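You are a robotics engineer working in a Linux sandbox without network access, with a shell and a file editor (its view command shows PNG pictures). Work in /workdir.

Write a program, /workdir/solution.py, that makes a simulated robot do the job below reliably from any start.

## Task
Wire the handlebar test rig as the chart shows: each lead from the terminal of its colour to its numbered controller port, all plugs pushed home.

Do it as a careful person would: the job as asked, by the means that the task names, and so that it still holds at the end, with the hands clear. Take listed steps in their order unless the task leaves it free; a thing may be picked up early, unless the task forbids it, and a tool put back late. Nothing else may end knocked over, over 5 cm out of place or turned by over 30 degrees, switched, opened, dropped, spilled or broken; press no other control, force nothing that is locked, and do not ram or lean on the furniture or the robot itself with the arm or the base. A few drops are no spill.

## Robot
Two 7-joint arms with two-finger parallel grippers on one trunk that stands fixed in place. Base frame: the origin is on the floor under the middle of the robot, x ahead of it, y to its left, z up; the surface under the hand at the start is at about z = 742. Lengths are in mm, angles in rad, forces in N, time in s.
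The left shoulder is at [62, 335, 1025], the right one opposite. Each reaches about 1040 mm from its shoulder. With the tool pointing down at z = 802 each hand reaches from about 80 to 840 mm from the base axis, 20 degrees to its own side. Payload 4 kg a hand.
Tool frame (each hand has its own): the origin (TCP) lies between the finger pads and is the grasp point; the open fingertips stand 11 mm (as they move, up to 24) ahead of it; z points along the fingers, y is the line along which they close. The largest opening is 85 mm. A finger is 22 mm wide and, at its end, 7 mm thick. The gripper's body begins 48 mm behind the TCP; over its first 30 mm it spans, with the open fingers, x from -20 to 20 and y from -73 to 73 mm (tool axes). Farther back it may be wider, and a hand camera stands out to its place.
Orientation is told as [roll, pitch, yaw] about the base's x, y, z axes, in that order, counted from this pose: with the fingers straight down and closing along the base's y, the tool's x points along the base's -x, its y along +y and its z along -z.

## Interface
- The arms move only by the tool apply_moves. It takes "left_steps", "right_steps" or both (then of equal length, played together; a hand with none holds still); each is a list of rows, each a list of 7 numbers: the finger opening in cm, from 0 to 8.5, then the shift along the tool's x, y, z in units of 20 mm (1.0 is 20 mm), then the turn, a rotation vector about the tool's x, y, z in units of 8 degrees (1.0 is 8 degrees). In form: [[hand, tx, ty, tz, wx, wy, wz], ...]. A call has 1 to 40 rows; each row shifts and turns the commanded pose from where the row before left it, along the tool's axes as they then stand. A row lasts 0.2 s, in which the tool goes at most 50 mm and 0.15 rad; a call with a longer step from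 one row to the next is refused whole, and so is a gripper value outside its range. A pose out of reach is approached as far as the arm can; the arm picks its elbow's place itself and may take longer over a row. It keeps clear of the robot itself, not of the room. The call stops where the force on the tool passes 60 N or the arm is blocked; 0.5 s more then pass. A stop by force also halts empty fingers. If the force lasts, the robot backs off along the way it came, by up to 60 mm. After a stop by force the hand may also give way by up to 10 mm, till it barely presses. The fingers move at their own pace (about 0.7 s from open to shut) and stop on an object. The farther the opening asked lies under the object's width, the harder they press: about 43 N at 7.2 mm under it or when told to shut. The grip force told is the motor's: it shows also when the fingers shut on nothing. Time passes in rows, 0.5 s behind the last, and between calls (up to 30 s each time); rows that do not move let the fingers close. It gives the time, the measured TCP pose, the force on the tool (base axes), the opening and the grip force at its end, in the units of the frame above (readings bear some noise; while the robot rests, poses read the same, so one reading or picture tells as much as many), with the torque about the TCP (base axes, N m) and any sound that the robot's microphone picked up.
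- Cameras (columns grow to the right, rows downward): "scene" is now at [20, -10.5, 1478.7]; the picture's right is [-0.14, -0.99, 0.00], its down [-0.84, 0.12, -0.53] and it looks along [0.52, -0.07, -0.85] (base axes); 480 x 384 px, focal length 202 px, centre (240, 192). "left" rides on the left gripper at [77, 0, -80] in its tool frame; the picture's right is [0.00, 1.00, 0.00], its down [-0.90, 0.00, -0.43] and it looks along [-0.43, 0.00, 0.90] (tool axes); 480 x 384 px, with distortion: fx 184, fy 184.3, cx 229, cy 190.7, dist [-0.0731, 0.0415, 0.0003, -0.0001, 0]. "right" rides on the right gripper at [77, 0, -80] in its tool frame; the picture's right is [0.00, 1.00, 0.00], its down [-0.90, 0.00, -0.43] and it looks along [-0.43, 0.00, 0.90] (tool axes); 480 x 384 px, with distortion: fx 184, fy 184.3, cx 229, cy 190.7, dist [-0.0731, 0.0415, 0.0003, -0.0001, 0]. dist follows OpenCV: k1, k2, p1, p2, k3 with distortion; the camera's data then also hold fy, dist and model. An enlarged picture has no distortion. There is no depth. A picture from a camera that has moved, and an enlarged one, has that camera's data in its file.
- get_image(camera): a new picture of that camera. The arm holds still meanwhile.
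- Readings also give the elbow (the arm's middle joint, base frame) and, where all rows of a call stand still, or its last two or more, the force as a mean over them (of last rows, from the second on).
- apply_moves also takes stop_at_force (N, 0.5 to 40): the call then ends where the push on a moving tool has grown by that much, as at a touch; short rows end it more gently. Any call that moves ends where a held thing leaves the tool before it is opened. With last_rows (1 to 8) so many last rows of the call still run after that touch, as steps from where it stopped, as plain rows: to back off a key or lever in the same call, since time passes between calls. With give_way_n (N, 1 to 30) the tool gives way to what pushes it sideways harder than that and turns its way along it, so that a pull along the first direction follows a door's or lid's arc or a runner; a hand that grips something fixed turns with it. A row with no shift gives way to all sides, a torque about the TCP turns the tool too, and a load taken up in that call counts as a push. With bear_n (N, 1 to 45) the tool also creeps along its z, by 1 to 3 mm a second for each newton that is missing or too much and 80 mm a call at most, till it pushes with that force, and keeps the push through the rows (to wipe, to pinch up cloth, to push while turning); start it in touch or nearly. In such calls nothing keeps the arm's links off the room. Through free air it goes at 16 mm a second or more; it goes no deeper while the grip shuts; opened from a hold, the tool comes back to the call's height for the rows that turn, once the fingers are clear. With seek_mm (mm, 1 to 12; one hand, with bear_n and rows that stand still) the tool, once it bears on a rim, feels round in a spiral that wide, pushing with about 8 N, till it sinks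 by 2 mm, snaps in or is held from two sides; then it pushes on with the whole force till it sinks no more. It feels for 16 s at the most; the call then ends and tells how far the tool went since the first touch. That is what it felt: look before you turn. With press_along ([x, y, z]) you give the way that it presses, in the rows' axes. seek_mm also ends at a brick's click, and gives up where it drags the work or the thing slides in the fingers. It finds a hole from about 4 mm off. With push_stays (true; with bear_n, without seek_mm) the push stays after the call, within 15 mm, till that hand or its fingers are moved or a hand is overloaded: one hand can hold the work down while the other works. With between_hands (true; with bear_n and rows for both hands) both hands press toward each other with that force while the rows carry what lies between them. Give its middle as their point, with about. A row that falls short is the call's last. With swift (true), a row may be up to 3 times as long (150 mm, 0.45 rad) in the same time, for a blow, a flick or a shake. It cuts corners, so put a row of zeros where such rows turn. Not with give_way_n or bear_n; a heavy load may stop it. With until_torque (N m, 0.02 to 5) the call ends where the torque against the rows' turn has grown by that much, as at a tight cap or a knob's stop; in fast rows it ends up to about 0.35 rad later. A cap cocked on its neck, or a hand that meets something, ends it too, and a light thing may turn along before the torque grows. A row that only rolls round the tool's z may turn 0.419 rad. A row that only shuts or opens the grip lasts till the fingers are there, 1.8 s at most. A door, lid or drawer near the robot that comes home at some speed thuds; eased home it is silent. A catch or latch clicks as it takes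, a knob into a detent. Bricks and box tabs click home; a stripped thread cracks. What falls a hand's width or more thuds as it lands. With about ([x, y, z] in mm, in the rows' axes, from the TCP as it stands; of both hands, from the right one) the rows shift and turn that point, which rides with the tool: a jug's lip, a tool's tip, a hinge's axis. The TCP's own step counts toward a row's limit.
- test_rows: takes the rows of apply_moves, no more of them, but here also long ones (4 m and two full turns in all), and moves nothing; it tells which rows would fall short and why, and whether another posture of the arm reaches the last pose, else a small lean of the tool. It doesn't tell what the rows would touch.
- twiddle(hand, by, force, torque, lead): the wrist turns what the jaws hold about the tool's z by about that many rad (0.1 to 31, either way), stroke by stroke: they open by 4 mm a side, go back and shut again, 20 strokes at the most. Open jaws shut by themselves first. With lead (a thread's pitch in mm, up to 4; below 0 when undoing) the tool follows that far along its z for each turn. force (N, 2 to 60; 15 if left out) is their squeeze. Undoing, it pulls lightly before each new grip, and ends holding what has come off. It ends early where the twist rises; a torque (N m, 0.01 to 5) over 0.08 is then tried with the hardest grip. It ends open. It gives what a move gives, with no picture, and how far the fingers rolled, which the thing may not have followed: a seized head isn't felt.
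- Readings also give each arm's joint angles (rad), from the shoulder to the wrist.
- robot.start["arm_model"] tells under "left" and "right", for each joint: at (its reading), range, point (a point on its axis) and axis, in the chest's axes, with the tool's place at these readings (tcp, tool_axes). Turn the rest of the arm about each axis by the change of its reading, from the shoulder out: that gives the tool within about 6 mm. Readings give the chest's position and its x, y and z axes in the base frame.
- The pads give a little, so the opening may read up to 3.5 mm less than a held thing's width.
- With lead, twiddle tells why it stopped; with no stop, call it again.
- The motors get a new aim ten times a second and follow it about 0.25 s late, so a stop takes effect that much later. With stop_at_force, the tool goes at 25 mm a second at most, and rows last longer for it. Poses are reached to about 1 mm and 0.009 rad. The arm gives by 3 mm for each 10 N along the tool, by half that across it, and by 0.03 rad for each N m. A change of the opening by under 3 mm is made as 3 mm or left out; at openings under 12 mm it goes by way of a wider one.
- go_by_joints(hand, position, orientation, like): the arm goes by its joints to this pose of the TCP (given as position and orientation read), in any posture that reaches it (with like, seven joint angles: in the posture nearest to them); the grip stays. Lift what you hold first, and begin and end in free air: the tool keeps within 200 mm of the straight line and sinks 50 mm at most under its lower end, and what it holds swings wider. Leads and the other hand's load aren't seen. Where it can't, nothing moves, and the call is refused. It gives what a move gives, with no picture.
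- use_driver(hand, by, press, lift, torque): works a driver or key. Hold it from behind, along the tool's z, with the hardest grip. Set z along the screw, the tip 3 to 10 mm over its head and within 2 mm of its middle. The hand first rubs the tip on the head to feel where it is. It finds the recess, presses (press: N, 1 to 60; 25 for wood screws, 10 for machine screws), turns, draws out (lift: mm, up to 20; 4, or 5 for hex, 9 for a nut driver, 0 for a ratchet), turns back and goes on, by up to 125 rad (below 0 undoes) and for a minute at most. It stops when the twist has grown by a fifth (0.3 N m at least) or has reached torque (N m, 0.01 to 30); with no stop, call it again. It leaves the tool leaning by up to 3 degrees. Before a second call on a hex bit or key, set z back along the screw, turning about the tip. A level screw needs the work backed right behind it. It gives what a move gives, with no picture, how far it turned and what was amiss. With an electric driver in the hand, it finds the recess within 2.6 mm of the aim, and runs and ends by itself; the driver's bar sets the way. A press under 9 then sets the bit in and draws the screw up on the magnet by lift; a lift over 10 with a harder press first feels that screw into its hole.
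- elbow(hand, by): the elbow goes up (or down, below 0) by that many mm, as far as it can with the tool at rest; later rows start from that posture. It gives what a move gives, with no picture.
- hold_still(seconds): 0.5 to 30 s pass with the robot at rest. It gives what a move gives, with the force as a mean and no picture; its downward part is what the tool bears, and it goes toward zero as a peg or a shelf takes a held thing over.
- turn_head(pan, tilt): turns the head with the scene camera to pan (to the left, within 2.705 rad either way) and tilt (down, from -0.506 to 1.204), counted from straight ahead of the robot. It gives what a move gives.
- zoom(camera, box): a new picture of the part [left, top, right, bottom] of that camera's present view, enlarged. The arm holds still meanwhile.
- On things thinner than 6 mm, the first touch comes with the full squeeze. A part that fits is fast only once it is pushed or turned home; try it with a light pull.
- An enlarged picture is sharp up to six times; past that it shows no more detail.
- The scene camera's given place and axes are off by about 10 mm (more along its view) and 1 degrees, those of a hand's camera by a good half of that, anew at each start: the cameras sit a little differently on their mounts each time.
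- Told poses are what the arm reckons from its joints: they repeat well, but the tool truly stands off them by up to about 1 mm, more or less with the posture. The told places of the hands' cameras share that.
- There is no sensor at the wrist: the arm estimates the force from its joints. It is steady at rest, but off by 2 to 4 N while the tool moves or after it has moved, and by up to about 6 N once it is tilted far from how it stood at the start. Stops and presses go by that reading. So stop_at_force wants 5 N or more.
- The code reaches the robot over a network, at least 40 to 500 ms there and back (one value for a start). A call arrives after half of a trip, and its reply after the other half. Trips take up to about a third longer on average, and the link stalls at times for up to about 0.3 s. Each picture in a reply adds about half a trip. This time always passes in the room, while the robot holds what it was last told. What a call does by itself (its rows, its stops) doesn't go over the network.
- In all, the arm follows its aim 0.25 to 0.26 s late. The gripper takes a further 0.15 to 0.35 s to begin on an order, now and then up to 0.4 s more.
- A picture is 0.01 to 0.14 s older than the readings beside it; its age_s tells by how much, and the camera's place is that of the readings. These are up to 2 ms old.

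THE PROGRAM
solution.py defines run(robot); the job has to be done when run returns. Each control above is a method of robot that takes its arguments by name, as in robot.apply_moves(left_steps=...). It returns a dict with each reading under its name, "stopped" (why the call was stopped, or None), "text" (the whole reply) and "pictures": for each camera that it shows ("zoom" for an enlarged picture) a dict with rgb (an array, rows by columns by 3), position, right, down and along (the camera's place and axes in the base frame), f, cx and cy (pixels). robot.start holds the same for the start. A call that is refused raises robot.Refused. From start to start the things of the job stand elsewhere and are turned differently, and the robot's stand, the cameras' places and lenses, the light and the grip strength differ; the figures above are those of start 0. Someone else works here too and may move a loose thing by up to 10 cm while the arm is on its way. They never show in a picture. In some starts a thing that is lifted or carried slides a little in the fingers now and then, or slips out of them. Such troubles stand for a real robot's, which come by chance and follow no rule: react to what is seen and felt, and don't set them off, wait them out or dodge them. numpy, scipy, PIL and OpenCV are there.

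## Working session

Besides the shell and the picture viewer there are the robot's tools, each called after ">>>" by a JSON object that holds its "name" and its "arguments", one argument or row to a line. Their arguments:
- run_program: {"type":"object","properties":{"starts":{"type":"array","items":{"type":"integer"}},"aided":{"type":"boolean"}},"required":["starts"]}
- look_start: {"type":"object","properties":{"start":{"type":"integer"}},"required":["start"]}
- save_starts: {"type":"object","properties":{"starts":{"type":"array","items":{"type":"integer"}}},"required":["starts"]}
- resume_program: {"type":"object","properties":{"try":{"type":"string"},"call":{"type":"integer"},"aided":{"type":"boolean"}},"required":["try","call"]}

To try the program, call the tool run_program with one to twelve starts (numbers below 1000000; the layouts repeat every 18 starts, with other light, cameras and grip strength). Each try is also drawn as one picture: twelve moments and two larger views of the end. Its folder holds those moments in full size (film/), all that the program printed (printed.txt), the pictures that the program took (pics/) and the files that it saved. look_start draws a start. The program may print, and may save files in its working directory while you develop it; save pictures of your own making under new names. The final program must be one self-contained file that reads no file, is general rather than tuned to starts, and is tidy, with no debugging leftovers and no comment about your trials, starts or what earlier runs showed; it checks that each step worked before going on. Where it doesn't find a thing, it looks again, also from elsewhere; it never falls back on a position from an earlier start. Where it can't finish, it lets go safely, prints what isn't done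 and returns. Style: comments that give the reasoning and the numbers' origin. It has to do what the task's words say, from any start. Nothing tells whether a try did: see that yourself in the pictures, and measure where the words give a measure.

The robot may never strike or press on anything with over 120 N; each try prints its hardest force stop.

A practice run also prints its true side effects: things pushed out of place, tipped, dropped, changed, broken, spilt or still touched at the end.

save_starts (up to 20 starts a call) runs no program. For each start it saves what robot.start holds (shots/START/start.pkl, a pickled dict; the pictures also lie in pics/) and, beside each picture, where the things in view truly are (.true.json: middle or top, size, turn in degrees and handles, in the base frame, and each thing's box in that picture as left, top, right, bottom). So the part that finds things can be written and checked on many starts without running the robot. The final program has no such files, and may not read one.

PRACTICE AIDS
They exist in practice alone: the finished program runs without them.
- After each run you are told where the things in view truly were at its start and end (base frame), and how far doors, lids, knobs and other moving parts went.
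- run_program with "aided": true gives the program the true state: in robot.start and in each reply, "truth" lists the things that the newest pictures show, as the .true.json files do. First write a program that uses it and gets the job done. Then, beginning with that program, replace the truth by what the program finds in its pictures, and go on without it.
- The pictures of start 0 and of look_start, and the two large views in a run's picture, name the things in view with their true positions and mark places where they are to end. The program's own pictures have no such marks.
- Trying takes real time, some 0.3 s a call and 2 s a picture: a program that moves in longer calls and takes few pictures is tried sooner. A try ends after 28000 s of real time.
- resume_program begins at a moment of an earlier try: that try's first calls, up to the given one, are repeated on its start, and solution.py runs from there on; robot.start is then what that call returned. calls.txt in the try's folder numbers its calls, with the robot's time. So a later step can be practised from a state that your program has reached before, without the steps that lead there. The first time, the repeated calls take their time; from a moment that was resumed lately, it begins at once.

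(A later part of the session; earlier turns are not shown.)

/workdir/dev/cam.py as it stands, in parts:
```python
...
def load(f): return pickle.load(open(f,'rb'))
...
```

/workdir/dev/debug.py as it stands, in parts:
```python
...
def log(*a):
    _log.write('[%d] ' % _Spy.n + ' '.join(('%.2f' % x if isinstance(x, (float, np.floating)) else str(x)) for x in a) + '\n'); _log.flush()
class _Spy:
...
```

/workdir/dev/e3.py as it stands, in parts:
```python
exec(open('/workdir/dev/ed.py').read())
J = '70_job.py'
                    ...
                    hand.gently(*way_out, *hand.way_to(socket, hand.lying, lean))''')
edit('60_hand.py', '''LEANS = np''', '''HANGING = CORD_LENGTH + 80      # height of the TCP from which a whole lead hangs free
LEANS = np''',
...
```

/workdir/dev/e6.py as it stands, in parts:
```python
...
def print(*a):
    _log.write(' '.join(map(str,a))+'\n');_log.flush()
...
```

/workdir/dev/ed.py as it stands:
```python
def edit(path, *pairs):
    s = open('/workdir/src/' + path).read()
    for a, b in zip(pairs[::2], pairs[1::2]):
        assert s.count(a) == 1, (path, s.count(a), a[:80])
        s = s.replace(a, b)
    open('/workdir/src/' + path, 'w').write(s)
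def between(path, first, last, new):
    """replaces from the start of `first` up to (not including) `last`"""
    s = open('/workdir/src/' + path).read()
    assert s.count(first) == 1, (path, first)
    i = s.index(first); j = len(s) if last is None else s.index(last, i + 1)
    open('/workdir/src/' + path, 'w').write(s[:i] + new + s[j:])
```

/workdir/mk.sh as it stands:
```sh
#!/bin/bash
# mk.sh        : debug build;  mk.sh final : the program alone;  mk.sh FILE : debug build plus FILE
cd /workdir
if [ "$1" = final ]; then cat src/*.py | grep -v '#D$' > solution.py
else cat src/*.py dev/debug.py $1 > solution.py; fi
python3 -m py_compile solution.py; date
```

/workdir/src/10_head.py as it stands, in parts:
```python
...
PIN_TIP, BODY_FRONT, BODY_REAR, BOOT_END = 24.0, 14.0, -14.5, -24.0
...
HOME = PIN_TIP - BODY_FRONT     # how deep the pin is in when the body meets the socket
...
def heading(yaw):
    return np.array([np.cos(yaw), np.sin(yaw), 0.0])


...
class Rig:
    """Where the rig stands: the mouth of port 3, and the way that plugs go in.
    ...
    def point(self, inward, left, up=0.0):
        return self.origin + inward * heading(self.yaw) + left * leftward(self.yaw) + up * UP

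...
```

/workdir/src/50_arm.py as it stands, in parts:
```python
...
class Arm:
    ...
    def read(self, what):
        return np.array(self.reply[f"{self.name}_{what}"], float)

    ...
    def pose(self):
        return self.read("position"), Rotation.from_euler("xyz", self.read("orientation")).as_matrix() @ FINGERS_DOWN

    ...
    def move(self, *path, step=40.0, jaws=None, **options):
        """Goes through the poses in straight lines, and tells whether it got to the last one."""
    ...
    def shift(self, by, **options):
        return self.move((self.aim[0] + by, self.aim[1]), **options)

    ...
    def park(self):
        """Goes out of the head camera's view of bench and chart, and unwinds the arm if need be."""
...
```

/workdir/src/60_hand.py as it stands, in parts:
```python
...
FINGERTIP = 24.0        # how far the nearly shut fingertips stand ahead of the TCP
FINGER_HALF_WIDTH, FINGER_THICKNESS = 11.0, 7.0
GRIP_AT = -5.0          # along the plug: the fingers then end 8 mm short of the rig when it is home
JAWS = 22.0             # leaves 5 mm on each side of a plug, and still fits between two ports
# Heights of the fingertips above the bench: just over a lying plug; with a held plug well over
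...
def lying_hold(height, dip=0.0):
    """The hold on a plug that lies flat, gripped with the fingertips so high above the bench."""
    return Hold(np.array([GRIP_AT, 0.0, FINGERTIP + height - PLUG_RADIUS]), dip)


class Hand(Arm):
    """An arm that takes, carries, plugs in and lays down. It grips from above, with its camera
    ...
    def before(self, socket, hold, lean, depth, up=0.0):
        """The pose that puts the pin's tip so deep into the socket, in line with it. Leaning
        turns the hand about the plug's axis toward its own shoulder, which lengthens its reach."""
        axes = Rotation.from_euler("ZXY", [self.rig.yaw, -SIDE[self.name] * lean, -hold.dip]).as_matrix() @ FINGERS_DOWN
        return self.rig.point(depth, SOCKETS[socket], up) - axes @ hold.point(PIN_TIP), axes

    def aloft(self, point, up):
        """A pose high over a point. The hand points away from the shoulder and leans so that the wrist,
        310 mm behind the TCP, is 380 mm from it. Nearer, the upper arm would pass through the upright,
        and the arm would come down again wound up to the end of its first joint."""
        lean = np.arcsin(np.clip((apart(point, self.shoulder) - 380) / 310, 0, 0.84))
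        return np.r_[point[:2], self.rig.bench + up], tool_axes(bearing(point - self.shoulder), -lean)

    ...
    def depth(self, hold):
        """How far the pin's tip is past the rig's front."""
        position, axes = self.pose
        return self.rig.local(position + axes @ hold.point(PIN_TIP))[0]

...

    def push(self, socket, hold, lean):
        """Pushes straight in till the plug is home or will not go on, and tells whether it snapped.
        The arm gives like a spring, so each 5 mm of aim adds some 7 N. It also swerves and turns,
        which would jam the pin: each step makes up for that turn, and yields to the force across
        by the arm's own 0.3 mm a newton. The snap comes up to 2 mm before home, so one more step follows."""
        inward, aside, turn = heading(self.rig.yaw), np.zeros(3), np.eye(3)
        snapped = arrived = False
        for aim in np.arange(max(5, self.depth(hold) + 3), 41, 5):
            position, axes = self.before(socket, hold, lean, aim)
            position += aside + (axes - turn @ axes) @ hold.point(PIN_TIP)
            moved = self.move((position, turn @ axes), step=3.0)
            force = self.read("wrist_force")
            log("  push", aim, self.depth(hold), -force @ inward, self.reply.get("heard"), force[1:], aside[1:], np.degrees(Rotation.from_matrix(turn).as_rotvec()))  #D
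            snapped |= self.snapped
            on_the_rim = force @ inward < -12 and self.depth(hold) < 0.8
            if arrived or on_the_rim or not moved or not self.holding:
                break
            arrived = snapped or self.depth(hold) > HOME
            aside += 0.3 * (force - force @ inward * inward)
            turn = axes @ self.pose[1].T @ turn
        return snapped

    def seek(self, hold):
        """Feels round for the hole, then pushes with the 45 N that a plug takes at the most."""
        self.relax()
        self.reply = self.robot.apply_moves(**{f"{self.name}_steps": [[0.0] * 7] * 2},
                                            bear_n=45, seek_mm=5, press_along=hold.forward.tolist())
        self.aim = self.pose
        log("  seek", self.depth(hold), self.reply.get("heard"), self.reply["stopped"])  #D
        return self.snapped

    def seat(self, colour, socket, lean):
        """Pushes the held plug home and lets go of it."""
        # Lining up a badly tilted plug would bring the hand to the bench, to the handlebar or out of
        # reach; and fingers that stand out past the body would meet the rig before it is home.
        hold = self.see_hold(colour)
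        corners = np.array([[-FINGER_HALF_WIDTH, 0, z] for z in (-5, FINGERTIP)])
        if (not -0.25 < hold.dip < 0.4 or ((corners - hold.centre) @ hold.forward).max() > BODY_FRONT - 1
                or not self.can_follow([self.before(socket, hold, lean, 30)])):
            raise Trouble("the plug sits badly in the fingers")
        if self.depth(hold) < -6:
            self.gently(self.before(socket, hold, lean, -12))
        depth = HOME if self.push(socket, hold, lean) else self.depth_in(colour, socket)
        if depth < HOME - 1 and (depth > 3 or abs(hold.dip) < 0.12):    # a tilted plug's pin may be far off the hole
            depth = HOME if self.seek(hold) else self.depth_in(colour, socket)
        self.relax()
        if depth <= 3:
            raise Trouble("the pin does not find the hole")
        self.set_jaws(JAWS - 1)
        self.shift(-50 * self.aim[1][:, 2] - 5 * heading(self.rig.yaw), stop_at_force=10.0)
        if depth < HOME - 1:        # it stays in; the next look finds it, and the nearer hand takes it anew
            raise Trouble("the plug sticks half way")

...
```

```bash
cd /workdir && cat src/20_view.py src/30_rig.py src/40_leads.py
```

```text
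# ---------------------------------------------------------------- pictures

class View:
    """A picture with its camera. `mount` corrects the told place: a shift and a rotation
    vector, both in the camera's own axes, so that it holds wherever the camera goes."""

    def __init__(self, picture, mount=np.zeros(6)):
        self.picture = picture
        self.rgb = picture["rgb"]
        told = np.array([picture["right"], picture["down"], picture["along"]], float)
        self.position = picture["position"] + mount[:3] @ told
        self.axes = Rotation.from_rotvec(mount[3:]).as_matrix() @ told
        self.focal = np.array([picture["f"], picture.get("fy", picture["f"])])
        self.centre = np.array([picture["cx"], picture["cy"]])
        self.dist = np.array(picture.get("dist", np.zeros(5)), float)

    def project(self, points):
        """Pixels of points in the room, by OpenCV's lens model."""
        local = (points - self.position) @ self.axes.T
        depth = np.maximum(local[..., 2], 1e-3)
        x, y = local[..., 0] / depth, local[..., 1] / depth
        k1, k2, p1, p2, k3 = self.dist
        r2 = x * x + y * y
        radial = 1 + r2 * (k1 + r2 * (k2 + r2 * k3))
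        bent = np.stack([x * radial + 2 * p1 * x * y + p2 * (r2 + 2 * x * x),
                         y * radial + 2 * p2 * x * y + p1 * (r2 + 2 * y * y)], -1)
        return bent * self.focal + self.centre

    def onto_level(self, points, z):
        """Where the lines of sight through these points meet the level z."""
        sight = points - self.position
        return self.position + sight * (z - self.position[2]) / sight[..., 2:]

    def sample(self, grid):
        """The picture at a grid of points in the room, and which of them it shows."""
        pixels = np.clip(self.project(grid) - 0.5, -1e4, 1e4).astype(np.float32)    # centres lie at halves
        rows, columns = self.rgb.shape[:2]
        shown = ((pixels >= 0) & (pixels <= [columns - 1, rows - 1])).all(-1)
        image = cv2.remap(self.rgb, pixels, None, cv2.INTER_LINEAR, borderMode=cv2.BORDER_REPLICATE)
        return image.astype(np.float32), shown

    def zoom_box(self, points):
        """The smallest box of the picture's shape that holds the points; six times at the most."""
        pixels = self.project(np.reshape(points, (-1, 3)))
        size = np.array(self.rgb.shape[1::-1], float)
        half = size * np.clip((np.ptp(pixels, axis=0) / size).max(), 1 / 6, 1) / 2
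        middle = np.clip((pixels.min(0) + pixels.max(0)) / 2, half, size - half)
        return [int(round(v)) for v in (*(middle - half), *(middle + half))]


def plane_grid(origin, row_axis, row_span, column_axis, column_span, step):
    rows = np.arange(row_span[0], row_span[1] + step / 2, step)
    columns = np.arange(column_span[0], column_span[1] + step / 2, step)
    return origin + rows[:, None, None] * row_axis + columns[None, :, None] * column_axis


def ramp(value, low, high):
    """A soft threshold: 0 at `low`, 1 at `high`."""
    return np.clip((value - low) / (high - low), 0.0, 1.0).astype(np.float32)


def balanced(image, where):
    """Takes out the colour cast: bench, wall and chart are grey, and they fill most of a view."""
    pixels = image[where]
    top = pixels.max(-1)
    grey = pixels[(top > 50) & (top < 250) & (pixels.min(-1) > 0.6 * top)]
    if len(grey) < 50:
        return image
    cast = np.median(grey / grey.mean(-1, keepdims=True), axis=0)
    return image / cast.astype(np.float32)


def hues(image):
    """How surely (0 to 1) each pixel has each of the four strong colours. All tests are shares
    of the brightest channel, so that shadows don't matter; the 12 keeps grain in the black
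    parts out. Each ramp lies between the grey bench and the lead's own colour."""
    red, green, blue = np.moveaxis(image, -1, 0)
    top = image.max(-1) + 12.0
    return {
        "red": ramp((red - np.maximum(green, blue)) / top, 0.15, 0.40) * ramp(green / top, 0.65, 0.5),
        "yellow": ramp((np.minimum(red, green) - blue) / top, 0.20, 0.45) * ramp(green / top, 0.45, 0.6),
        "green": ramp((green - np.maximum(red, blue)) / top, 0.08, 0.25),
        "blue": ramp((blue - np.maximum(red, green)) / top, 0.10, 0.28),
    }


# ---------------------------------------------------------------- finding the rig

def rough_rig(view):
    """Finds the rig, to a few cm, by the pattern of its four coloured terminal blocks; or None."""
    step = 5.0
    level = np.array([0.0, 0.0, BENCH_GUESS + SOCKET_HEIGHT])
    best_score, best = 0.0, None
    for yaw in np.radians(np.arange(-30, 31, 2)):
        grid = plane_grid(level, heading(yaw), (250, 1000), leftward(yaw), (-900, 900), step)
        image, shown = view.sample(grid)
        score = 1.0
        for colour, strength in hues(balanced(image, shown)).items():
            # A block covers about 45 x 65 mm of this view; wider things of its colour cancel out.
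            block = cv2.blur(strength * shown, (9, 13))
            beside = cv2.blur(strength * shown, (33, 13))
            score = score * np.roll(np.clip(block - beside, 0.02, 1), -int(TERMINALS[colour] / step), axis=1)
        row, column = np.unravel_index(score.argmax(), score.shape)
        if score[row, column] > best_score:
            # The blocks' tops make them seem some 15 mm behind their sockets.
            best_score, best = score[row, column], Rig(grid[row, column] - 15 * heading(yaw), yaw)
    return best if best_score ** 0.25 > 0.12 else None      # one hidden block is borne, two are not


def dark_discs(view, rig):
    """Points on the rig's front plane where the picture shows a disc like a socket's."""
    step = 0.5
    grid = plane_grid(rig.origin, UP, (-60, 60), leftward(rig.yaw), (-320, 410), step)
    image, shown = view.sample(grid)
    light = cv2.GaussianBlur(np.log(image.max(-1) + 10), (0, 0), 1.0)

    # Normalised correlation with a dark disc that has a faint metal ring round its hole.
    radius = np.hypot(*np.mgrid[-21:22, -21:22]) * step
    pattern = ramp(radius, SOCKET_RADIUS - 1, SOCKET_RADIUS + 1) + 0.3 * np.exp(-(radius - 3.5) ** 2)
    inside = (radius < SOCKET_RADIUS + 2.5).astype(np.float32)
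    inside /= inside.sum()
    pattern = (pattern - (pattern * inside).sum()).astype(np.float32)
    spread = cv2.filter2D(light ** 2, -1, inside) - cv2.filter2D(light, -1, inside) ** 2
    match = cv2.filter2D(light, -1, pattern * inside) / np.sqrt((spread + 1e-3) * (pattern ** 2 * inside).sum())
    match *= ndimage.minimum_filter(shown, len(pattern))
    peaks = np.argwhere((match > 0.6) & (match == ndimage.maximum_filter(match, 21)))

    # The rim is then found along 48 spokes. An oval is fitted, since the plane is known only
    # roughly; a rim that strays from it by 0.3 mm is that of a letter or of a half-hidden disc.
    turn = np.linspace(0, 2 * np.pi, 48, endpoint=False)
    oval = np.stack([np.ones_like(turn), np.sin(turn), np.cos(turn), np.sin(2 * turn), np.cos(2 * turn)], 1)
    reach = np.arange(SOCKET_RADIUS - 2.5, SOCKET_RADIUS + 2.6, 0.125) / step
    discs = []
    for row, column in peaks.astype(float):
        for _ in range(3):
            spokes = ndimage.map_coordinates(
                light, [row + np.outer(np.sin(turn), reach), column + np.outer(np.cos(turn), reach)], order=1)
            rise = np.gradient(spokes, axis=1)
            rise = np.maximum(rise - 0.5 * rise.max(1, keepdims=True), 0) + 1e-9
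            edge = (rise * reach).sum(1) / rise.sum(1)
            fit = np.linalg.lstsq(oval, edge, rcond=None)[0]
            row, column = row + fit[1], column + fit[2]
        if (edge - oval @ fit).std() * step < 0.3:
            discs.append(grid[0, 0] + step * (row * UP + column * leftward(rig.yaw)))
    return np.array(discs).reshape(-1, 3)


def find_sockets(view, rig, doubt):
    """{socket: pixel}, for a rig whose place is known to within `doubt`. Every pair of discs is
    tried as every pair of sockets, and the pairing that explains most discs wins. The ports
    repeat every 34 mm, so a tie counts as not found."""
    # A disc has about its true size in a plane within 30 mm of the true one.
    shifts = [shift for shift in (0, -30, 30, -60, 60) if abs(shift) <= doubt]
    discs = max((dark_discs(view, Rig(rig.point(shift, 0), rig.yaw)) for shift in shifts), key=len)
    flat = rig.local(view.onto_level(discs, rig.origin[2]))
    spots = flat[:, 1] + 1j * flat[:, 0]        # as complex numbers, one factor turns and scales
    names = sorted(SOCKETS, key=SOCKETS.get)
    places = np.array([SOCKETS[name] for name in names])
    pairings = set()
    for i, j in itertools.permutations(range(len(spots)), 2):
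        for a, b in itertools.combinations(range(len(places)), 2):
            stretch = (spots[j] - spots[i]) / (places[b] - places[a])
            if abs(stretch - 1) > 0.2 or abs(spots[i] - places[a]) > doubt:
                continue
            miss = np.abs((spots[i] + stretch * (places - places[a]))[:, None] - spots)
            pairings.add(tuple((k, miss[k].argmin()) for k in range(len(places)) if miss[k].min() < 3.0))
    ranked = sorted(pairings, key=len, reverse=True)
    if not ranked or len(ranked[0]) < (3 if doubt < PORTS[2] / 2 else 4):
        return {}
    if any(len(other) == len(ranked[0]) and not set(other) & set(ranked[0]) for other in ranked[1:]):
        return {}
    return {names[k]: view.project(discs[i]) for k, i in ranked[0]}


def adjust(sightings, rig, rig_doubt, mount_doubt):
    """The camera's mount and the rig's place that best explain the sockets seen, and the miss
    that is left. sightings: [(picture, {socket: pixel})]."""
    def misses(x):
        moved = Rig(rig.origin + x[6:9], rig.yaw + x[9])
        out = []
        for picture, seen in sightings:
            view = View(picture, x[:6])
            points = np.array([moved.socket(name) for name in seen])
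            scale = np.linalg.norm(points - view.position, axis=1, keepdims=True) / view.focal
            out.append(((view.project(points) - list(seen.values())) * scale).ravel())
        return np.concatenate(out)

    # A disc is found to about 0.3 mm. A mount is said to be off by a degree for each 10 mm
    # (hence 570 mm a radian); the rig's turn shows over its half length of 300 mm.
    noise = 0.3
    doubt = np.repeat([mount_doubt, mount_doubt / 570, rig_doubt, rig_doubt / 300], [3, 3, 3, 1])
    x = least_squares(lambda x: np.r_[misses(x) / noise, x / doubt], np.zeros(10),
                      x_scale=doubt, loss="soft_l1", f_scale=2.0).x
    return x[:6], Rig(rig.origin + x[6:9], rig.yaw + x[9]), np.sqrt(np.mean(misses(x) ** 2))


def read_chart(view, rig):
    """{colour: port}, or None. Each coloured line on the chart runs level to the circle of its
    port, and the circles count from the top. The white line doesn't show on the paper, so white
    has the row in which there is a circle but no line."""
    # The chart stands about 170 mm behind the sockets; this is its plane, seen from the front.
    grid = plane_grid(rig.point(170, 0), -UP, (-450, 0), -leftward(rig.yaw), (-330, 330), 1.5)
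    image, shown = view.sample(grid)
    ends = {}
    for colour, strength in hues(balanced(image, shown)).items():
        parts, _ = ndimage.label(ndimage.binary_closing(strength * shown > 0.5, np.ones((1, 5))))
        # A label with its line is the one flat patch of its colour over 120 mm (80 cells) long.
        lines = [(k + 1, columns) for k, (rows, columns) in enumerate(ndimage.find_objects(parts))
                 if columns.stop - columns.start > max(80, 3 * (rows.stop - rows.start))]
        if len(lines) != 1:
            return None
        label, end = lines[0][0], lines[0][1].stop
        ends[colour] = np.array([np.nonzero(parts[:, end - 8:end] == label)[0].mean(), end])
    heights = np.sort([end[0] for end in ends.values()])
    pitch = np.median(np.diff(heights))         # at most one of the three gaps is a double one
    rows = {colour: int(round((end[0] - heights[0]) / max(pitch, 1))) for colour, end in ends.items()}
    if pitch < 10 or len(set(rows.values())) < 4 or max(rows.values()) > 4:
        return None
    slope, first = np.polyfit(list(rows.values()), list(ends.values()), 1)

    def circle(row):
        y, x = first + row * slope
        return cv2.getRectSubPix(image.min(-1), (int(pitch), int(0.8 * pitch)), (x + 0.45 * pitch, y)).ravel()

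    typical = np.mean([circle(row) for row in rows.values()], axis=0)
    free = [row for row in range(max(rows.values()) - 4, 5) if row not in rows.values()]
    rows["white"] = max(free, key=lambda row: np.corrcoef(circle(row), typical)[0, 1])
    return {colour: row - min(rows.values()) + 1 for colour, row in rows.items()}


# ---------------------------------------------------------------- finding plugs and cords

@dataclass
class Plug:
    """A plug that lies on the bench with its pin toward `yaw`, or a place for one."""
    colour: str
    centre: np.ndarray
    yaw: float
    score: float = 1.0

    def point(self, along):
        return self.centre + along * heading(self.yaw)

    def moved(self, by):
        return Plug(self.colour, self.centre + by, self.yaw)

    def patch(self, along, half_width):
        return plane_grid(self.centre, heading(self.yaw), along, leftward(self.yaw), (-half_width, half_width), 1.0)


class Plan:
    """Pictures from one camera, redrawn as seen from straight above, for things at one level.
    `maps` tells how surely each cell has a lead's colour or is dark; `others`, for each colour,
    how surely it has that of another lead."""

    def __init__(self, views, origin, yaw, ahead, across, step):
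        self.view, self.step = views[0], step
        self.grid = plane_grid(origin, heading(yaw), ahead, leftward(yaw), across, step)
        images, masks = zip(*(view.sample(self.grid) for view in views))
        weights = np.array([ndimage.distance_transform_edt(mask) + 1e-3 for mask in masks], np.float32)[..., None]
        image, shown = (weights * images).sum(0) / weights.sum(0), np.any(masks, axis=0)
        self.image = image  #D

        # White and dark are told against the bare bench round them: the median over 50 mm.
        coarse = cv2.resize(image, None, fx=step / 2, fy=step / 2, interpolation=cv2.INTER_AREA)
        bench = cv2.medianBlur(np.clip(coarse, 0, 255).astype(np.uint8), 25).astype(np.float32)
        bench = cv2.resize(cv2.GaussianBlur(bench, (0, 0), 2), shown.shape[::-1])
        white = np.minimum(1.2 * bench + 5, 252)        # a fifth brighter, unless the camera clips
        self.maps = hues(balanced(image, shown))
        grey = 1 - np.max(list(self.maps.values()), axis=0)
        self.maps["white"] = grey * ramp(image, white - np.maximum(0.7 * (white - bench), 8), white).min(-1)
        self.maps["dark"] = grey * ramp((image / (bench + 5)).max(-1), 0.75, 0.5)
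        for layer in self.maps.values():
            layer *= shown
        self.others = {colour: np.max([self.maps[other] for other in COLOURS if other != colour], axis=0)
                       for colour in COLOURS}

    def values(self, layer, points):
        index = [(points - self.grid[0, 0]) @ (neighbour - self.grid[0, 0]) / self.step ** 2
                 for neighbour in (self.grid[1, 0], self.grid[0, 1])]
        return ndimage.map_coordinates(layer, index, order=1)

    def mean(self, layer, centres, yaws, along, across):
        """The mean of a layer over a set of points, for each of many places that a plug may have."""
        a, b = (v.ravel() for v in np.meshgrid(along, across))
        cos, sin = np.cos(yaws)[..., None], np.sin(yaws)[..., None]
        offsets = np.stack([a * cos - b * sin, a * sin + b * cos, 0 * a * cos], -1)
        return self.values(layer, centres[..., None, :] + offsets).mean(-1)

    def likeness(self, colour, centres, yaws):
        """How much like a plug (0 to 1): a coloured body wider than a cord, none of that colour
        beside or ahead of it, a black boot and a cord behind. What another cord hides counts
        a good half."""
        def part(name, along, across, credit=0.0):
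            seen = self.mean(self.maps[name], centres, yaws, along, across)
            return seen + credit * self.mean(self.others[colour], centres, yaws, along, across) if credit else seen
        body = np.minimum(*(part(colour, np.linspace(-11, 11, 7), [side * 2.5, side * 4], 0.6) for side in (-1, 1)))
        beside = part(colour, np.linspace(-20, 12, 5), [-10, 10])
        ahead = part(colour, [20, 24, 28], [-3, 0, 3])
        boot = part("dark", [-22, -20, -18], [-1.5, 0, 1.5], 0.55)
        tail = np.max([part(colour, [-28, -32], [left]) for left in (-3, 0, 3)], axis=0)
        return np.clip(body - 0.7 * beside - 0.4 * ahead, 0, 1) * (0.3 + 0.55 * boot + 0.15 * tail)

    def plugs(self, colour):
        """Everything that looks like a plug of this colour, the likeliest first."""
        # The search starts wherever the colour fills a 9 mm square, which a 4 mm cord doesn't.
        size = int(9 / self.step) | 1
        thick = cv2.blur(self.maps[colour], (size, size))
        thick -= cv2.blur(self.maps[colour], (4 * size + 1, 4 * size + 1))
        seeds = np.argwhere((thick > 0.3) & (thick == ndimage.maximum_filter(thick, size)))
        yaws = np.radians(np.arange(0, 360, 8))[:, None]
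        slide = np.arange(-14, 15, 2.0)[:, None] * np.stack([np.cos(yaws), np.sin(yaws), 0 * yaws], -1)
        found = []
        for row, column in seeds:
            centres = self.grid[row, column] + slide
            scores = self.likeness(colour, centres, yaws)
            k, j = np.unravel_index(scores.argmax(), scores.shape)
            if scores[k, j] > 0.25:
                found.append(self.refine(Plug(colour, centres[k, j], yaws[k, 0])))

        # Without a boot nothing scores over 0.3, and two plugs can't share a body or a boot.
        kept = []
        for plug in sorted(found, key=lambda plug: -plug.score):
            if plug.score > 0.35 and all(apart(plug.point(along), other.point(along)) > 2 * PLUG_RADIUS - 1
                                         for other in kept for along in (0, -20)):
                kept.append(plug)
        return kept

    def refine(self, plug):
        """Shifts and turns the plug till its outline fits: inside it the body's colour and the
        boot's black count for it, bare bench against it, and a cord on top not at all."""
        body = 2 * self.maps[plug.colour] + self.others[plug.colour] - 1
        boot = 2 * self.maps["dark"] + self.others[plug.colour] - 1
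        for size in (2.0, 1.0, 1.0, 0.5, 0.25):
            along, left, turn = size * np.array(list(itertools.product((0, -1, 1), repeat=3))).T
            centres = plug.point(along[:, None]) + left[:, None] * leftward(plug.yaw)
            yaws = plug.yaw + turn / PIN_TIP
            fit = 4 * self.mean(body, centres, yaws, np.linspace(BODY_REAR, BODY_FRONT, 20), np.linspace(-6.5, 6.5, 14))
            fit += self.mean(boot, centres, yaws, np.linspace(BOOT_END, BODY_REAR, 8), np.linspace(-3.8, 3.8, 8))
            plug = Plug(plug.colour, centres[fit.argmax()], wrap(yaws[fit.argmax()]))
        plug.score = float(self.likeness(plug.colour, plug.centre, np.array(plug.yaw)))
        return plug

    def room(self, taken, height):
        """A layer with the distance to the nearest thing in `taken`. What is thinner than half
        a cord is grain, or the glint on a pin. A cord may hang in the air, so it is counted all
        along its line of sight up to `height`."""
        thin = int(np.ceil(2.0 / self.step))
        taken = ndimage.binary_opening(taken > 0.5, np.ones((thin, thin))).astype(np.float32)
        smeared = [self.values(taken, self.view.onto_level(self.grid + up * UP, self.grid[0, 0, 2]))
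                   for up in np.arange(0, height + 1, 6)]
        return (ndimage.distance_transform_edt(np.max(smeared, axis=0) < 0.5) * self.step).astype(np.float32)

    def trace(self, colour, point, yaw):
        """Follows a cord from a point on it, also for 40 mm under other cords; a point every 5 mm."""
        trail, sure = [point], 1
        turns = np.radians(np.arange(-40, 41, 4))
        while len(trail) < min(sure + 8, CORD_LENGTH / 5 + 4):
            own, hidden = (self.mean(layer, trail[-1], yaw + turns, [3, 5, 7, 10], [-1, 0, 1])
                           for layer in (self.maps[colour], self.others[colour]))
            best = (own + 0.3 * hidden - 0.3 * np.abs(turns)).argmax()
            yaw += turns[best]
            trail.append(trail[-1] + 5 * heading(yaw))
            if own[best] > 0.4:
                sure = len(trail)
        return np.array(trail[:sure])

    def gap(self, colour, rig, socket):
        """By how much the plug in this socket stands short of home, or None if there is none.
        The plan must be at the sockets' level. The boot is the mark, as the body has the colour
        of the terminal behind it."""
        gaps, lefts = (v.ravel() for v in np.meshgrid(np.arange(-3, HOME + 2, 0.5), np.arange(-3, 3.1, 1.0)))
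        centres, yaw = rig.point(-(BODY_FRONT + gaps[:, None]), SOCKETS[socket] + lefts[:, None]), np.array(rig.yaw)
        parts = (("dark", np.linspace(BOOT_END + 2, BODY_REAR, 8), [-2, 0, 2]),
                 (colour, np.linspace(BODY_REAR + 3, BODY_REAR + 10, 8), [-3, 0, 3]),
                 (colour, np.linspace(BOOT_END - 5, BOOT_END, 6), [0]))
        boot, body, cord = (self.mean(self.maps[name], centres, yaw, *patch) for name, *patch in parts)
        hidden = sum(self.mean(self.others[colour], centres, yaw, *patch) for _, *patch in parts)
        best = (boot + body + cord + 0.8 * hidden).argmax()       # another cord on top must not shift the fit
        if body[best] > 0.3 and boot[best] + cord[best] > 0.4: log("  seat", socket, gaps[best], lefts[best], boot[best], body[best], cord[best])  #D
        return gaps[best] if body[best] > 0.5 and boot[best] + cord[best] > 0.7 else None


# ---------------------------------------------------------------- the plug in the hand

@dataclass
class Hold:
    """How a plug sits between the fingers: its middle in the tool's axes, and how far its nose
    dips. The pads fix the rest. It points along the tool's -x, away from the hand's camera."""
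    centre: np.ndarray
    dip: float = 0.0

    @property
    def forward(self):
        return np.array([-np.cos(self.dip), 0.0, np.sin(self.dip)])

    def point(self, along, up=0.0):
        return self.centre + along * self.forward - up * np.array([np.sin(self.dip), 0.0, np.cos(self.dip)])


def summit(signal, near):
    """The middle of the peak at this index, to a fraction of a sample."""
    index = np.arange(max(near - 5, 0), min(near + 6, len(signal)))
    weight = np.maximum(signal[index] - 0.5 * signal[index].max(), 0) + 1e-9
    return weight @ index / weight.sum()


def measure_hold(view, pose, lying, colour):
    """How the plug sits in the fingers, or None if no plug is seen there, or another cord with it.
    `lying` is the hold that it would have if it had lain flat and had not moved since.

    The camera looks along the gap between the pads. It sees three edges cross that gap: the two
    ends of the boot and the front of the body. The boot's width tells how far off they are."""
    position, axes = pose
    camera = (view.position - position) @ axes
    sight = (lying.centre - camera) * [1, 0, 1]
    distance = np.linalg.norm(sight)
    sight /= distance
    onward = np.array([-sight[2], 0.0, sight[0]])

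    # A strip square to the line of sight, in cells of 0.1 mm; column 80 is the middle of the gap.
    step, first = 0.1, -30.0
    grid = plane_grid(lying.centre, onward, (first, 34), np.array([0.0, 1.0, 0.0]), (-8, 8), step)
    strip, _ = view.sample(position + grid @ axes.T)
    line = np.log(strip[:, 72:89] + 12).mean(1)

    # The boot is a fall of the light and, 5 to 12 mm on, a rise; it is 4 to 10 mm wide.
    rise = ndimage.gaussian_filter1d(line.max(1), 1.5, order=1)
    strength, start, end = max((min(-rise[i], rise[j]), i, j) for i in range(5, 280) for j in range(i + 50, i + 120))
    if strength < 0.05:
        log("  hold: no boot", strength)  #D
        return None
    start, end = summit(-rise, start), summit(rise, end)
    row = int(start + 0.45 * (end - start))
    sideways = ndimage.gaussian_filter1d(strip[row - 6:row + 7].max(-1).mean(0), 1.2, order=1)
    width = summit(sideways, 100 + sideways[100:131].argmax()) - summit(-sideways, 30 + sideways[30:61].argmin())

    def row_of(point):
        return ((point - camera) @ onward * distance / ((point - camera) @ sight) - first) / step

    # Where the three edges are on the plug, as (along, up). The boot is a cone, 7.15 mm wide at
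    # -18.1 and wider by 0.27 mm for each mm.
    boot_start, boot_end, body_front = (-23.8, 2.0), (-14.6, 4.0), (13.6, 5.5)

    def misses(x, front):
        hold = Hold(np.array([x[0], 0.0, x[1]]), x[2])
        near, far = row_of(hold.point(BOOT_END)), row_of(hold.point(BOOT_END + 10))
        along = BOOT_END + 10 * (row - near) / (far - near)
        boot = (7.15 + 0.27 * (along + 18.1)) * distance / ((hold.point(along) - camera) @ sight) / step
        lowest = max(hold.point(*edge)[2] for edge in ((BODY_REAR, -PLUG_RADIUS), (BODY_FRONT, -PLUG_RADIUS), (PIN_TIP, -1.5)))
        return [row_of(hold.point(*boot_start)) - start, row_of(hold.point(*boot_end)) - end,
                0.0 if front is None else (row_of(hold.point(*body_front)) - front) / 1.5, (boot - width) / 0.6,
                # Weaker hints: its lowest point was on the bench, and it was about where and as expected.
                (lowest - lying.centre[2] - PLUG_RADIUS) / 1.2, (x[0] - lying.centre[0]) / 6, x[2] / 0.3]

    def fit(front):
        x = least_squares(misses, [*lying.centre[[0, 2]], 0.01], args=(front,), x_scale=[1, 1, 0.05], loss="soft_l1").x
        return Hold(np.array([x[0], 0.0, x[1]]), x[2]), np.abs(misses(x, front)[:3]).max()

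    # The front edge has whatever lies behind it for a ground, so it is sought as any change of
    # colour within some 2 mm of where the boot alone puts it.
    change = np.linalg.norm(ndimage.gaussian_filter1d(line, 1.5, axis=0, order=1), axis=1)
    change -= ndimage.median_filter(change, 21)
    expected = row_of(fit(None)[0].point(*body_front))
    likely = np.exp(-0.5 * ((np.arange(len(change)) - expected) * step / 2.0) ** 2)
    front = summit(change, (np.minimum(change, 0.04) * likely).argmax())
    hold, miss = fit(front)
    if miss > 6 or front - end < 100:
        log("  hold: no fit", miss, front - end)  #D
        return None

    body = hues(strip[int(end) + 15:int(front) - 15, 40:121])
    own = body.pop(colour).mean() if colour in body else 1.0
    foreign = np.max(list(body.values()), axis=0).mean()
    log("  hold", hold.centre - lying.centre, np.degrees(hold.dip), "miss", miss, "foreign", foreign, "own", own)  #D
    return hold if own > 0.6 and foreign < 0.08 else None
```

```bash
cd /workdir && cat > dev/phi.py <<'E'
import pickle,glob,sys,re
import numpy as np
from scipy.spatial.transform import Rotation
FD=np.diag([-1.,1,-1])
rows=[]
for run in sorted(glob.glob('runs/%s_start*'%sys.argv[1])):
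    D=pickle.load(open(run+'/rec.pkl','rb'))
    for r in D['rec']:
        if 'seat' in r['who'] and 'depth_in' not in r['who']:
            n=r['cam']; s=r['state']; p=np.array(s[n+'_position']); a=Rotation.from_euler('xyz',s[n+'_orientation']).as_matrix()@FD
            e=np.array(s[n+'_elbow']); h=np.cross(p-e,a[:,2]); inw=np.array([1.,0,0])
            share=abs(h@np.cross(inw,a[:,2]))/np.linalg.norm(h)
            w=p-310*a[:,2]; sh=np.array([62,335*(1 if n=='left' else -1),1025.])
            # elbow side: + = outward
            side=np.cross(w-sh,e-sh)[2]/np.linalg.norm((w-sh)[:2])*(1 if n=='left' else -1)
            rows.append((n,round(p[1]),round(p[0]),round(share,2),round(side),round(e[2]),round(np.degrees(s[n+'_orientation'][0]))))
for r in sorted(rows)[::3]: print(r)
E
python3 dev/phi.py 033
```

```text
('left', -63, 585, np.float64(0.41), 148, 1126, 0)
('left', -28, 584, np.float64(0.66), 69, 1240, 0)
('left', -27, 586, np.float64(0.71), 51, 1244, 0)
('left', -26, 587, np.float64(0.71), 52, 1242, 0)
('left', 23, 586, np.float64(0.63), 98, 1248, 0)
('left', 49, 636, np.float64(0.84), 31, 1245, 0)
('left', 89, 636, np.float64(0.73), 98, 1233, 0)
('left', 98, 588, np.float64(0.76), 72, 1284, 0)
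('left', 99, 617, np.float64(0.78), 75, 1264, 0)
('left', 100, 586, np.float64(0.77), 69, 1286, 0)
('left', 149, 586, np.float64(0.6), 160, 1243, 0)
('left', 188, 584, np.float64(0.71), 130, 1276, 0)
('left', 189, 586, np.float64(0.79), 97, 1295, 0)
('left', 190, 586, np.float64(0.76), 113, 1286, 0)
('left', 239, 586, np.float64(0.68), 170, 1251, 0)
('left', 279, 586, np.float64(0.81), 130, 1287, 0)
('left', 280, 584, np.float64(0.81), 132, 1286, 0)
('left', 329, 587, np.float64(0.73), 197, 1226, 0)
('right', -361, 636, np.float64(0.92), 123, 1257, 0)
('right', -311, 584, np.float64(0.83), 138, 1286, 0)
('right', -311, 587, np.float64(0.85), 128, 1289, 0)
('right', -309, 584, np.float64(0.71), 196, 1230, 0)
('right', -261, 586, np.float64(0.88), 88, 1306, 0)
('right', -222, 586, np.float64(0.9), -174, 1250, 0)
('right', -221, 584, np.float64(0.91), -171, 1253, 0)
('right', -220, 588, np.float64(0.93), -152, 1268, 0)
('right', -178, 635, np.float64(0.71), 143, 1227, 0)
('right', -160, 635, np.float64(0.76), 115, 1244, 0)
('right', -130, 586, np.float64(0.53), 174, 1223, 0)
('right', -129, 585, np.float64(0.68), 117, 1272, 0)
('right', -128, 587, np.float64(0.54), 172, 1226, 0)
('right', -110, 635, np.float64(0.8), 75, 1254, 0)
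('right', -95, 584, np.float64(0.62), 127, 1258, 0)
('right', -94, 586, np.float64(0.59), 140, 1247, 0)
('right', -79, 585, np.float64(0.61), 127, 1251, 0)
('right', -77, 636, np.float64(0.53), 174, 1122, 0)
('right', -61, 585, np.float64(0.62), 115, 1252, 0)
('right', -60, 586, np.float64(0.6), 123, 1246, 0)
('right', -10, 587, np.float64(0.64), 89, 1247, 0)
('right', 6, 588, np.float64(0.56), 115, 1219, 0)
('right', 9, 583, np.float64(0.58), 103, 1230, 0)
('right', 58, 588, np.float64(0.58), 90, 1207, 0)
```

```bash
cd /workdir && head -c 600 runs/036_start152/calls.txt; echo; ls runs/036_start152; cat runs/036_start152/log.txt | cut -c1-220; grep -n "connect green" -A14 runs/033_start152/log.txt | head -60 | cut -c1-200; cat dev/cn.py
```

```text
1 2.5 s apply_moves
2 4.8 s apply_moves
3 4.9 s get_image
4 5.7 s zoom
5 5.9 s zoom
6 9.8 s apply_moves
7 9.8 s get_image
8 13.1 s apply_moves
9 13.2 s get_image
10 15.3 s apply_moves
11 15.4 s get_image
12 17.9 s apply_moves
13 18.0 s get_image
14 20.4 s apply_moves
15 20.5 s get_image
16 23.6 s apply_moves
17 23.7 s get_image
18 30.8 s apply_moves
19 33.4 s apply_moves
20 36.6 s apply_moves
21 36.7 s get_image
22 39.2 s apply_moves
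23 39.3 s get_image
24 42.5 s apply_moves
25 42.5 s get_image
26 45.7 s apply_moves
27 45.8 s get_image
28 47.7 s apply_moves
29 47.8 s get_image
30 51.1 s apply_
calls.txt
film
film.png
log.txt
pics
printed.txt
solution.py
[4]   hold [-0.13  0.   -0.26] -3.95 miss 0.45 foreign 0.00 own 1.00
[6] place -51.10 ([600.0, 99.0, 785.0], 89, -90.0, [779.0, 791.0]) [ 0.5 -1.1 -0.1]
[8] 5 depth 2.36 off [-0.26 -1.16] err [-0.2  0.2  0.3] F [-5.2  0.3  2.1] aside [0. 0.] None ([614.0, 99.0, 784.0], 89, -90.0, [778.0, 791.0])
[10] 10 depth 3.34 off [-0.07 -1.09] err [ 0.5  0.6 -0.4] F [-10.6   1.7   2. ] aside [0.26 1.16] None ([615.0, 99.0, 785.0], 89, -90.0, [778.0, 791.0])
[12] 15 depth 5.16 off [-0.02 -1.08] err [-0.   0.5 -0.1] F [-17.4   2.    2.3] aside [0.32 2.25] None ([617.0, 99.0, 785.0], 89, -90.0, [778.0, 791.0])
[14] 20 depth 5.83 off [-0.37 -1.09] err [0.2 0.6 0. ] F [-25.5   2.7   3.9] aside [0.35 3.33] None ([618.0, 99.0, 785.0], 89, -90.0, [778.0, 791.0])
[16] 25 depth 6.93 off [-0.39 -1.19] err [-0.2  0.6  0. ] F [-32.2   4.3   4.2] aside [0.72 4.42] None ([619.0, 99.0, 785.0], 89, -90.0, [778.0, 791.0])
[18] 30 depth 10.89 off [-0.12 -1.44] err [ 0.1 -0.2 -0.3] F [-34.5   4.2   2.6] aside [1.11 5.61] snap ([623.0, 99.0, 784.0], 89, -90.0, [778.0, 790.0])
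109:[199] === connect green 4 right 0.00
110-[199]   out []
111-[201] take right [-170.8   252.65] 29.02 1.00
112-[206]   grip 0.96 12.0
113-[207]   hold [0.8  0.   0.88] 0.21 miss 1.10 foreign 0.00 own 1.00
114-[212]   hold [0.49 0.   0.53] 0.00 miss 0.39 foreign 0.00 own 1.00
115-[214]   push 5 2.50 4.10 None [-0.3 -0.2] [0. 0.] [0. 0. 0.]
116-[215]   push 10 4.82 10.80 None [-1.6  2.6] [-0.09 -0.06] [-0.17 -0.17 -0.01]
117-[216]   push 15 5.58 17.11 None [-2.5  3.2] [-0.56  0.72] [ 0.   -0.57 -0.03]
118-[217]   push 20 10.42 17.60 snap [-1.6  2.6] [-1.29  1.68] [ 0.23 -1.09 -0.28]
119-[218]   push 25 10.36 26.61 None [-3.2  5.5] [-1.76  2.46] [ 0.17 -1.2  -0.41]
120-[225]   seat 3 -0.50 1.00 0.76 1.00 1.00
121-[225]   seat white -1.00 -1.00 0.97 1.00 1.00
122-[225]   seat 4 -0.50 -1.00 0.56 1.00 1.00
123-[225]   seat blue -0.50 -1.00 0.58 1.00 1.00
--
128:[225] === connect green green left 0.00
129-[225]   out []
130-[227] take left [-209.76  314.11] 84.18 1.00
131-[232]   grip 0.74 12.0
132-[233]   hold [1.27 0.   0.48] -0.66 miss 0.59 foreign 0.00 own 1.00
133-[238]   hold [-0.25  0.   -0.45] -3.94 miss 0.38 foreign 0.00 own 1.00
134-[240]   push 5 2.24 4.60 None [-0.6  1.7] [0. 0.] [0. 0. 0.]
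135-[241]   push 10 3.46 10.20 None [1.4 0.1] [-0.18  0.51] [-0.17 -0.42  0.22]
136-[242]   push 15 5.20 17.20 None [1.5 4.6] [0.25 0.54] [-0.17 -0.77  0.32]
137-[243]   push 20 5.82 22.30 None [1.4 3.8] [0.71 1.92] [-0.29 -1.3   0.13]
138-[244]   push 25 6.58 28.70 None [2.3 4.2] [1.14 3.06] [-0.51 -1.78  0.42]
139-[245]   push 30 6.65 33.30 None [1.7 5.6] [1.84 4.32] [-0.23 -2.37  0.48]
140-[246]   push 35 6.80 33.70 None [-0.5  3.2] [2.37 6.  ] [-0.51 -3.36  0.6 ]
141-[247]   push 40 6.87 35.40 None [-2.8  2.9] [2.23 6.96] [-0.91 -3.88  0.85]
142-[248]   hold [ 0.24  0.   -2.96] -9.21 miss 0.51 foreign 0.00 own 0.98
# my call number -> calls.txt number: cn.py RUN n
import sys
run,n=sys.argv[1],int(sys.argv[2]); k=0
for l in open(run+'/calls.txt'):
    if 'test_rows' not in l: k+=1
    if k==n: print(l.strip()); break
```

```bash
cd /workdir && cp -r src dev/old/src_v7 && python3 dev/cn.py runs/033_start152 237; wc -l runs/036_start152/calls.txt; tail -22 runs/036_start152/calls.txt | head -8
python3 - <<'E'
exec(open('/workdir/dev/ed.py').read())
between('60_hand.py','    def push(self, socket','    def seek(self', '''    def brace(self):
        """Swings the elbow aside, with the tool at rest, till the wrist can bear a full push. Its
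        hinge gives way at 9 N m, so 45 N may act on it with a lever of 200 mm at the most."""
        for _ in range(5):
            position, axes = self.pose
            hinge = np.cross(position - self.read("elbow"), axes[:, 2])
            lever = abs(hinge @ np.cross(heading(self.rig.yaw), WRIST * axes[:, 2])) / np.linalg.norm(hinge)
            log("  lever", lever, self.read("elbow"), self.read("wrist_force"))  #D
            if lever < 200 or self.read("elbow")[2] < self.shoulder[2] + 100:
                return
            self.reply = self.robot.elbow(hand=self.name, by=-25)

    def push(self, socket, hold, lean):
        """Pushes straight in till the plug is home or will not go on, and tells whether it snapped.
        The arm gives like a spring, so each 5 mm of aim adds some 7 N. It also sags and turns, which
        would jam the pin, so each step makes up for what the last one was off. The snap comes up to
        2 mm before home, so one more step follows."""
        inward, aside, turn = heading(self.rig.yaw), np.zeros(3), np.eye(3)
        snapped = arrived = False
        for aim in np.arange(max(5, self.depth(hold) + 3), 41, 5):
            position, axes = self.before(socket, hold, lean, aim)
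            moved = self.move((position + aside + (axes - turn @ axes) @ hold.point(PIN_TIP), turn @ axes), step=3.0)
            force = -self.read("wrist_force") @ inward
            log("  push", aim, self.depth(hold), force, self.reply.get("heard"), self.read("wrist_force")[1:], aside[1:], np.degrees(Rotation.from_matrix(turn).as_rotvec()))  #D
            snapped |= self.snapped
            on_the_rim = force > 12 and self.depth(hold) < 0.8
            if arrived or on_the_rim or not moved or not self.holding:
                break
            arrived = snapped or self.depth(hold) > HOME
            if force > 20 and not arrived:
                self.brace()
            off = self.pose[0] - position + (self.pose[1] - axes) @ hold.centre
            aside -= off - off @ inward * inward
            turn = axes @ self.pose[1].T @ turn
        return snapped

''')
edit('60_hand.py','''        self.shift(-50 * self.aim[1][:, 2] - 5 * heading(self.rig.yaw), stop_at_force=10.0)
''','''        self.shift(-50 * self.aim[1][:, 2] - 5 * heading(self.rig.yaw), stop_at_force=10.0)
        self.aim = self.pose        # after a seek the rows count from a few mm off the last aim
''',
'FINGER_HALF_WIDTH, FINGER_THICKNESS = 11.0, 7.0\n','FINGER_HALF_WIDTH, FINGER_THICKNESS = 11.0, 7.0\nWRIST = 310.0           # how far the wrist is behind the TCP\n',
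'''so that the wrist,
        310 mm behind the TCP, is 380 mm from it. Nearer, the upper arm would pass through the upright,
        and the arm would come down again wound up to the end of its first joint."""''','''so that the
        wrist is 380 mm from it. Nearer, the upper arm would pass through the upright, and the arm
        would come down again wound up to the end of its first joint."""''',
'- 380) / 310,','- 380) / WRIST,')
E
cat > dev/x_push.py <<'E'

def run(robot):
    name, sock, lean, col = 'left', 'green', 0.0, 'green'
    cals = {(586.4, 100.2, 803.5): ([1.94604, -1.91569, -2.23735, -0.00116, 0.00081, 0.00745], [637.768, -60.46, 784.557], 0.0016458688000589583, 0.74), (636.2, 48.8, 803.3): ([-0.95702, 0.72915, -6.57818, -0.00501, 0.00228, -0.00031], [687.567, -111.067, 783.186], 0.001782028079647214, 2.0), (586.4, 98.4, 803.0): ([2.28946, 6.76359, 2.94136, 0.00286, 0.00349, 0.00098], [636.909, -61.66, 784.191], 0.0007188781591444052, 1.11)}
    cal = cals[min(cals, key=lambda p: np.linalg.norm(np.array(p) - robot.start['left_position']))]
    robot = _Spy(robot)
    robot.start = {**robot.start, **robot.get_image(camera=name)}
    h = Hand(robot, name); h.jaws = 0.0; h.mount = np.array(cal[0]); h.rig = Rig(np.array(cal[1]), cal[2]); h.lying = lying_hold(cal[3])
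    def truth():
        T = [t for t in robot.get_image(camera=name)['truth'] if 'green lead plug' in t['name'] and t['centre'][1] > 0]
        return T and (T[0]['centre'], T[0]['tilt'], T[0]['yaw'], T[0]['foot_top_z'])
    try:
        h.seat(col, sock, lean)
    except Trouble as t:
        log('TROUBLE', t)
    log(truth(), h.pose[0], h.read('joint angles'))
    h.park()
    log(h.pose[0], h.read('joint angles'), h.read('elbow'))
E
./mk.sh dev/x_push.py
```

```text
254 475.3 s apply_moves
273 runs/036_start152/calls.txt
252 471.0 s apply_moves
253 473.3 s apply_moves
254 475.3 s apply_moves
255 475.3 s zoom
256 475.5 s get_image
257 477.0 s elbow
258 478.3 s elbow
259 478.4 s zoom
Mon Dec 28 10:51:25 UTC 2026
```

>>> {"name": "resume_program", "arguments": {
  "try": "033_start152",
  "call": 255,
  "aided": true
}}

```text
start 152: the program ran to its end; ended at 502 s after 19 calls; force stops 0; side effects: none; picture: runs/037_start152/film.png
truly, at the start (base frame, mm): white rig lead middle [454.0, -6.0, 745.0]; white lead plug middle [587.0, -5.0, 748.0], turned -105.0 degrees; white lead plug middle [568.0, -75.0, 748.0], turned -105.0 degrees; red rig lead middle [456.0, -299.0, 745.0]; red lead plug middle [572.0, -234.0, 748.0], turned -76.0 degrees; red lead plug middle [589.0, -304.0, 748.0], turned -76.0 degrees; green rig lead middle [337.0, 153.0, 744.0]; green lead plug middle [426.0, 252.0, 748.0], turned -58.0 degrees; green lead plug middle [465.0, 191.0, 748.0], turned -58.0 degrees; blue rig lead middle [460.0, 160.0, 745.0]; blue lead plug middle [587.0, 181.0, 748.0], turned -94.0 degrees; blue lead plug middle [582.0, 109.0, 748.0], turned -94.0 degrees; yellow rig lead middle [450.0, -154.0, 745.0]; yellow lead plug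 middle [578.0, -117.0, 748.0], turned -89.0 degrees; yellow lead plug middle [578.0, -189.0, 748.0], turned -89.0 degrees; scrap tray middle [552.0, -469.0, 756.0], turned -90.0 degrees
truly, at the end (base frame, mm): white rig lead middle [534.0, 109.0, 762.0]; white lead plug middle [622.0, 279.0, 784.0], turned -89.0 degrees; white lead plug middle [623.0, -61.0, 784.0], turned -91.0 degrees; red rig lead middle [456.0, -299.0, 745.0]; red lead plug middle [572.0, -234.0, 748.0], turned -76.0 degrees; red lead plug middle [589.0, -304.0, 748.0], turned -76.0 degrees; green rig lead middle [503.0, -1.0, 763.0]; green lead plug middle [623.0, 99.0, 784.0], turned -90.0 degrees; green lead plug middle [623.0, -95.0, 784.0], turned -90.0 degrees; blue rig lead middle [503.0, -124.0, 762.0]; blue lead plug middle [623.0, -27.0, 784.0], turned -90.0 degrees; blue lead plug middle [623.0, -221.0, 784.0], turned -90.0 degrees; yellow rig lead middle [502.0, -223.0, 762.0]; yellow lead plug middle [623.0, -129.0, 784.0], turned -89.0 degrees; yellow lead plug middle [623.0, -311.0, 784.0], turned -90.0 degrees; folded blue t-shirt middle [406.0, 514.0, 769.0], turned -89.0 degrees
```

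```bash
cd /workdir && cat runs/037_start152/log.txt | cut -c1-220
```

```text
[2]   hold [-0.18  0.   -0.6 ] -4.06 miss 0.23 foreign 0.00 own 1.00
[4]   push 5 2.36 4.80 None [-0.3  2.9] [0. 0.] [0. 0. 0.]
[5]   push 10 3.40 10.60 None [0.5 3. ] [-0.06  0.64] [ 0.11 -0.35  0.09]
[6]   push 15 4.97 16.30 None [1.2 3.5] [0.21 1.47] [ 0.11 -0.59 -0.34]
[7]   push 20 5.61 23.59 None [3.7 5.2] [0.29 2.13] [ 0.   -1.22 -0.12]
[7]   lever 253.49 [ 410.9  263.1 1246.9] [-23.6   3.7   5.2]
[8]   lever 229.12 [ 427.   296.1 1227. ] [-23.6   4.1   5.5]
[9]   lever 204.77 [ 443.   325.  1197.9] [-24.7   4.4   4.9]
[10]   lever 188.72 [ 454.1  342.1 1173. ] [-25.8   5.    4.8]
[11]   push 25 10.60 24.99 snap [4.  2.9] [0.58 2.67] [-0.39 -1.69  0.13]
[12]   push 30 10.96 35.79 None [6.6 6.1] [0.74 3.41] [-0.28 -1.93  0.21]
[16] ([623.0, 99.0, 784.0], 89, -90.0, [778.0, 791.0]) [619.   98.5 852.1] [ 0.    1.16 -1.1   1.01  0.91  1.48  2.28]
[18] [ 431.5  431.4 1030.5] [-1.16  0.63 -1.49  1.64  0.62  1.47  2.31] [ 146.  557. 1369.]
```

```bash
cd /workdir && ./mk.sh
```

```text
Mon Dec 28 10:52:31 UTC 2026
```

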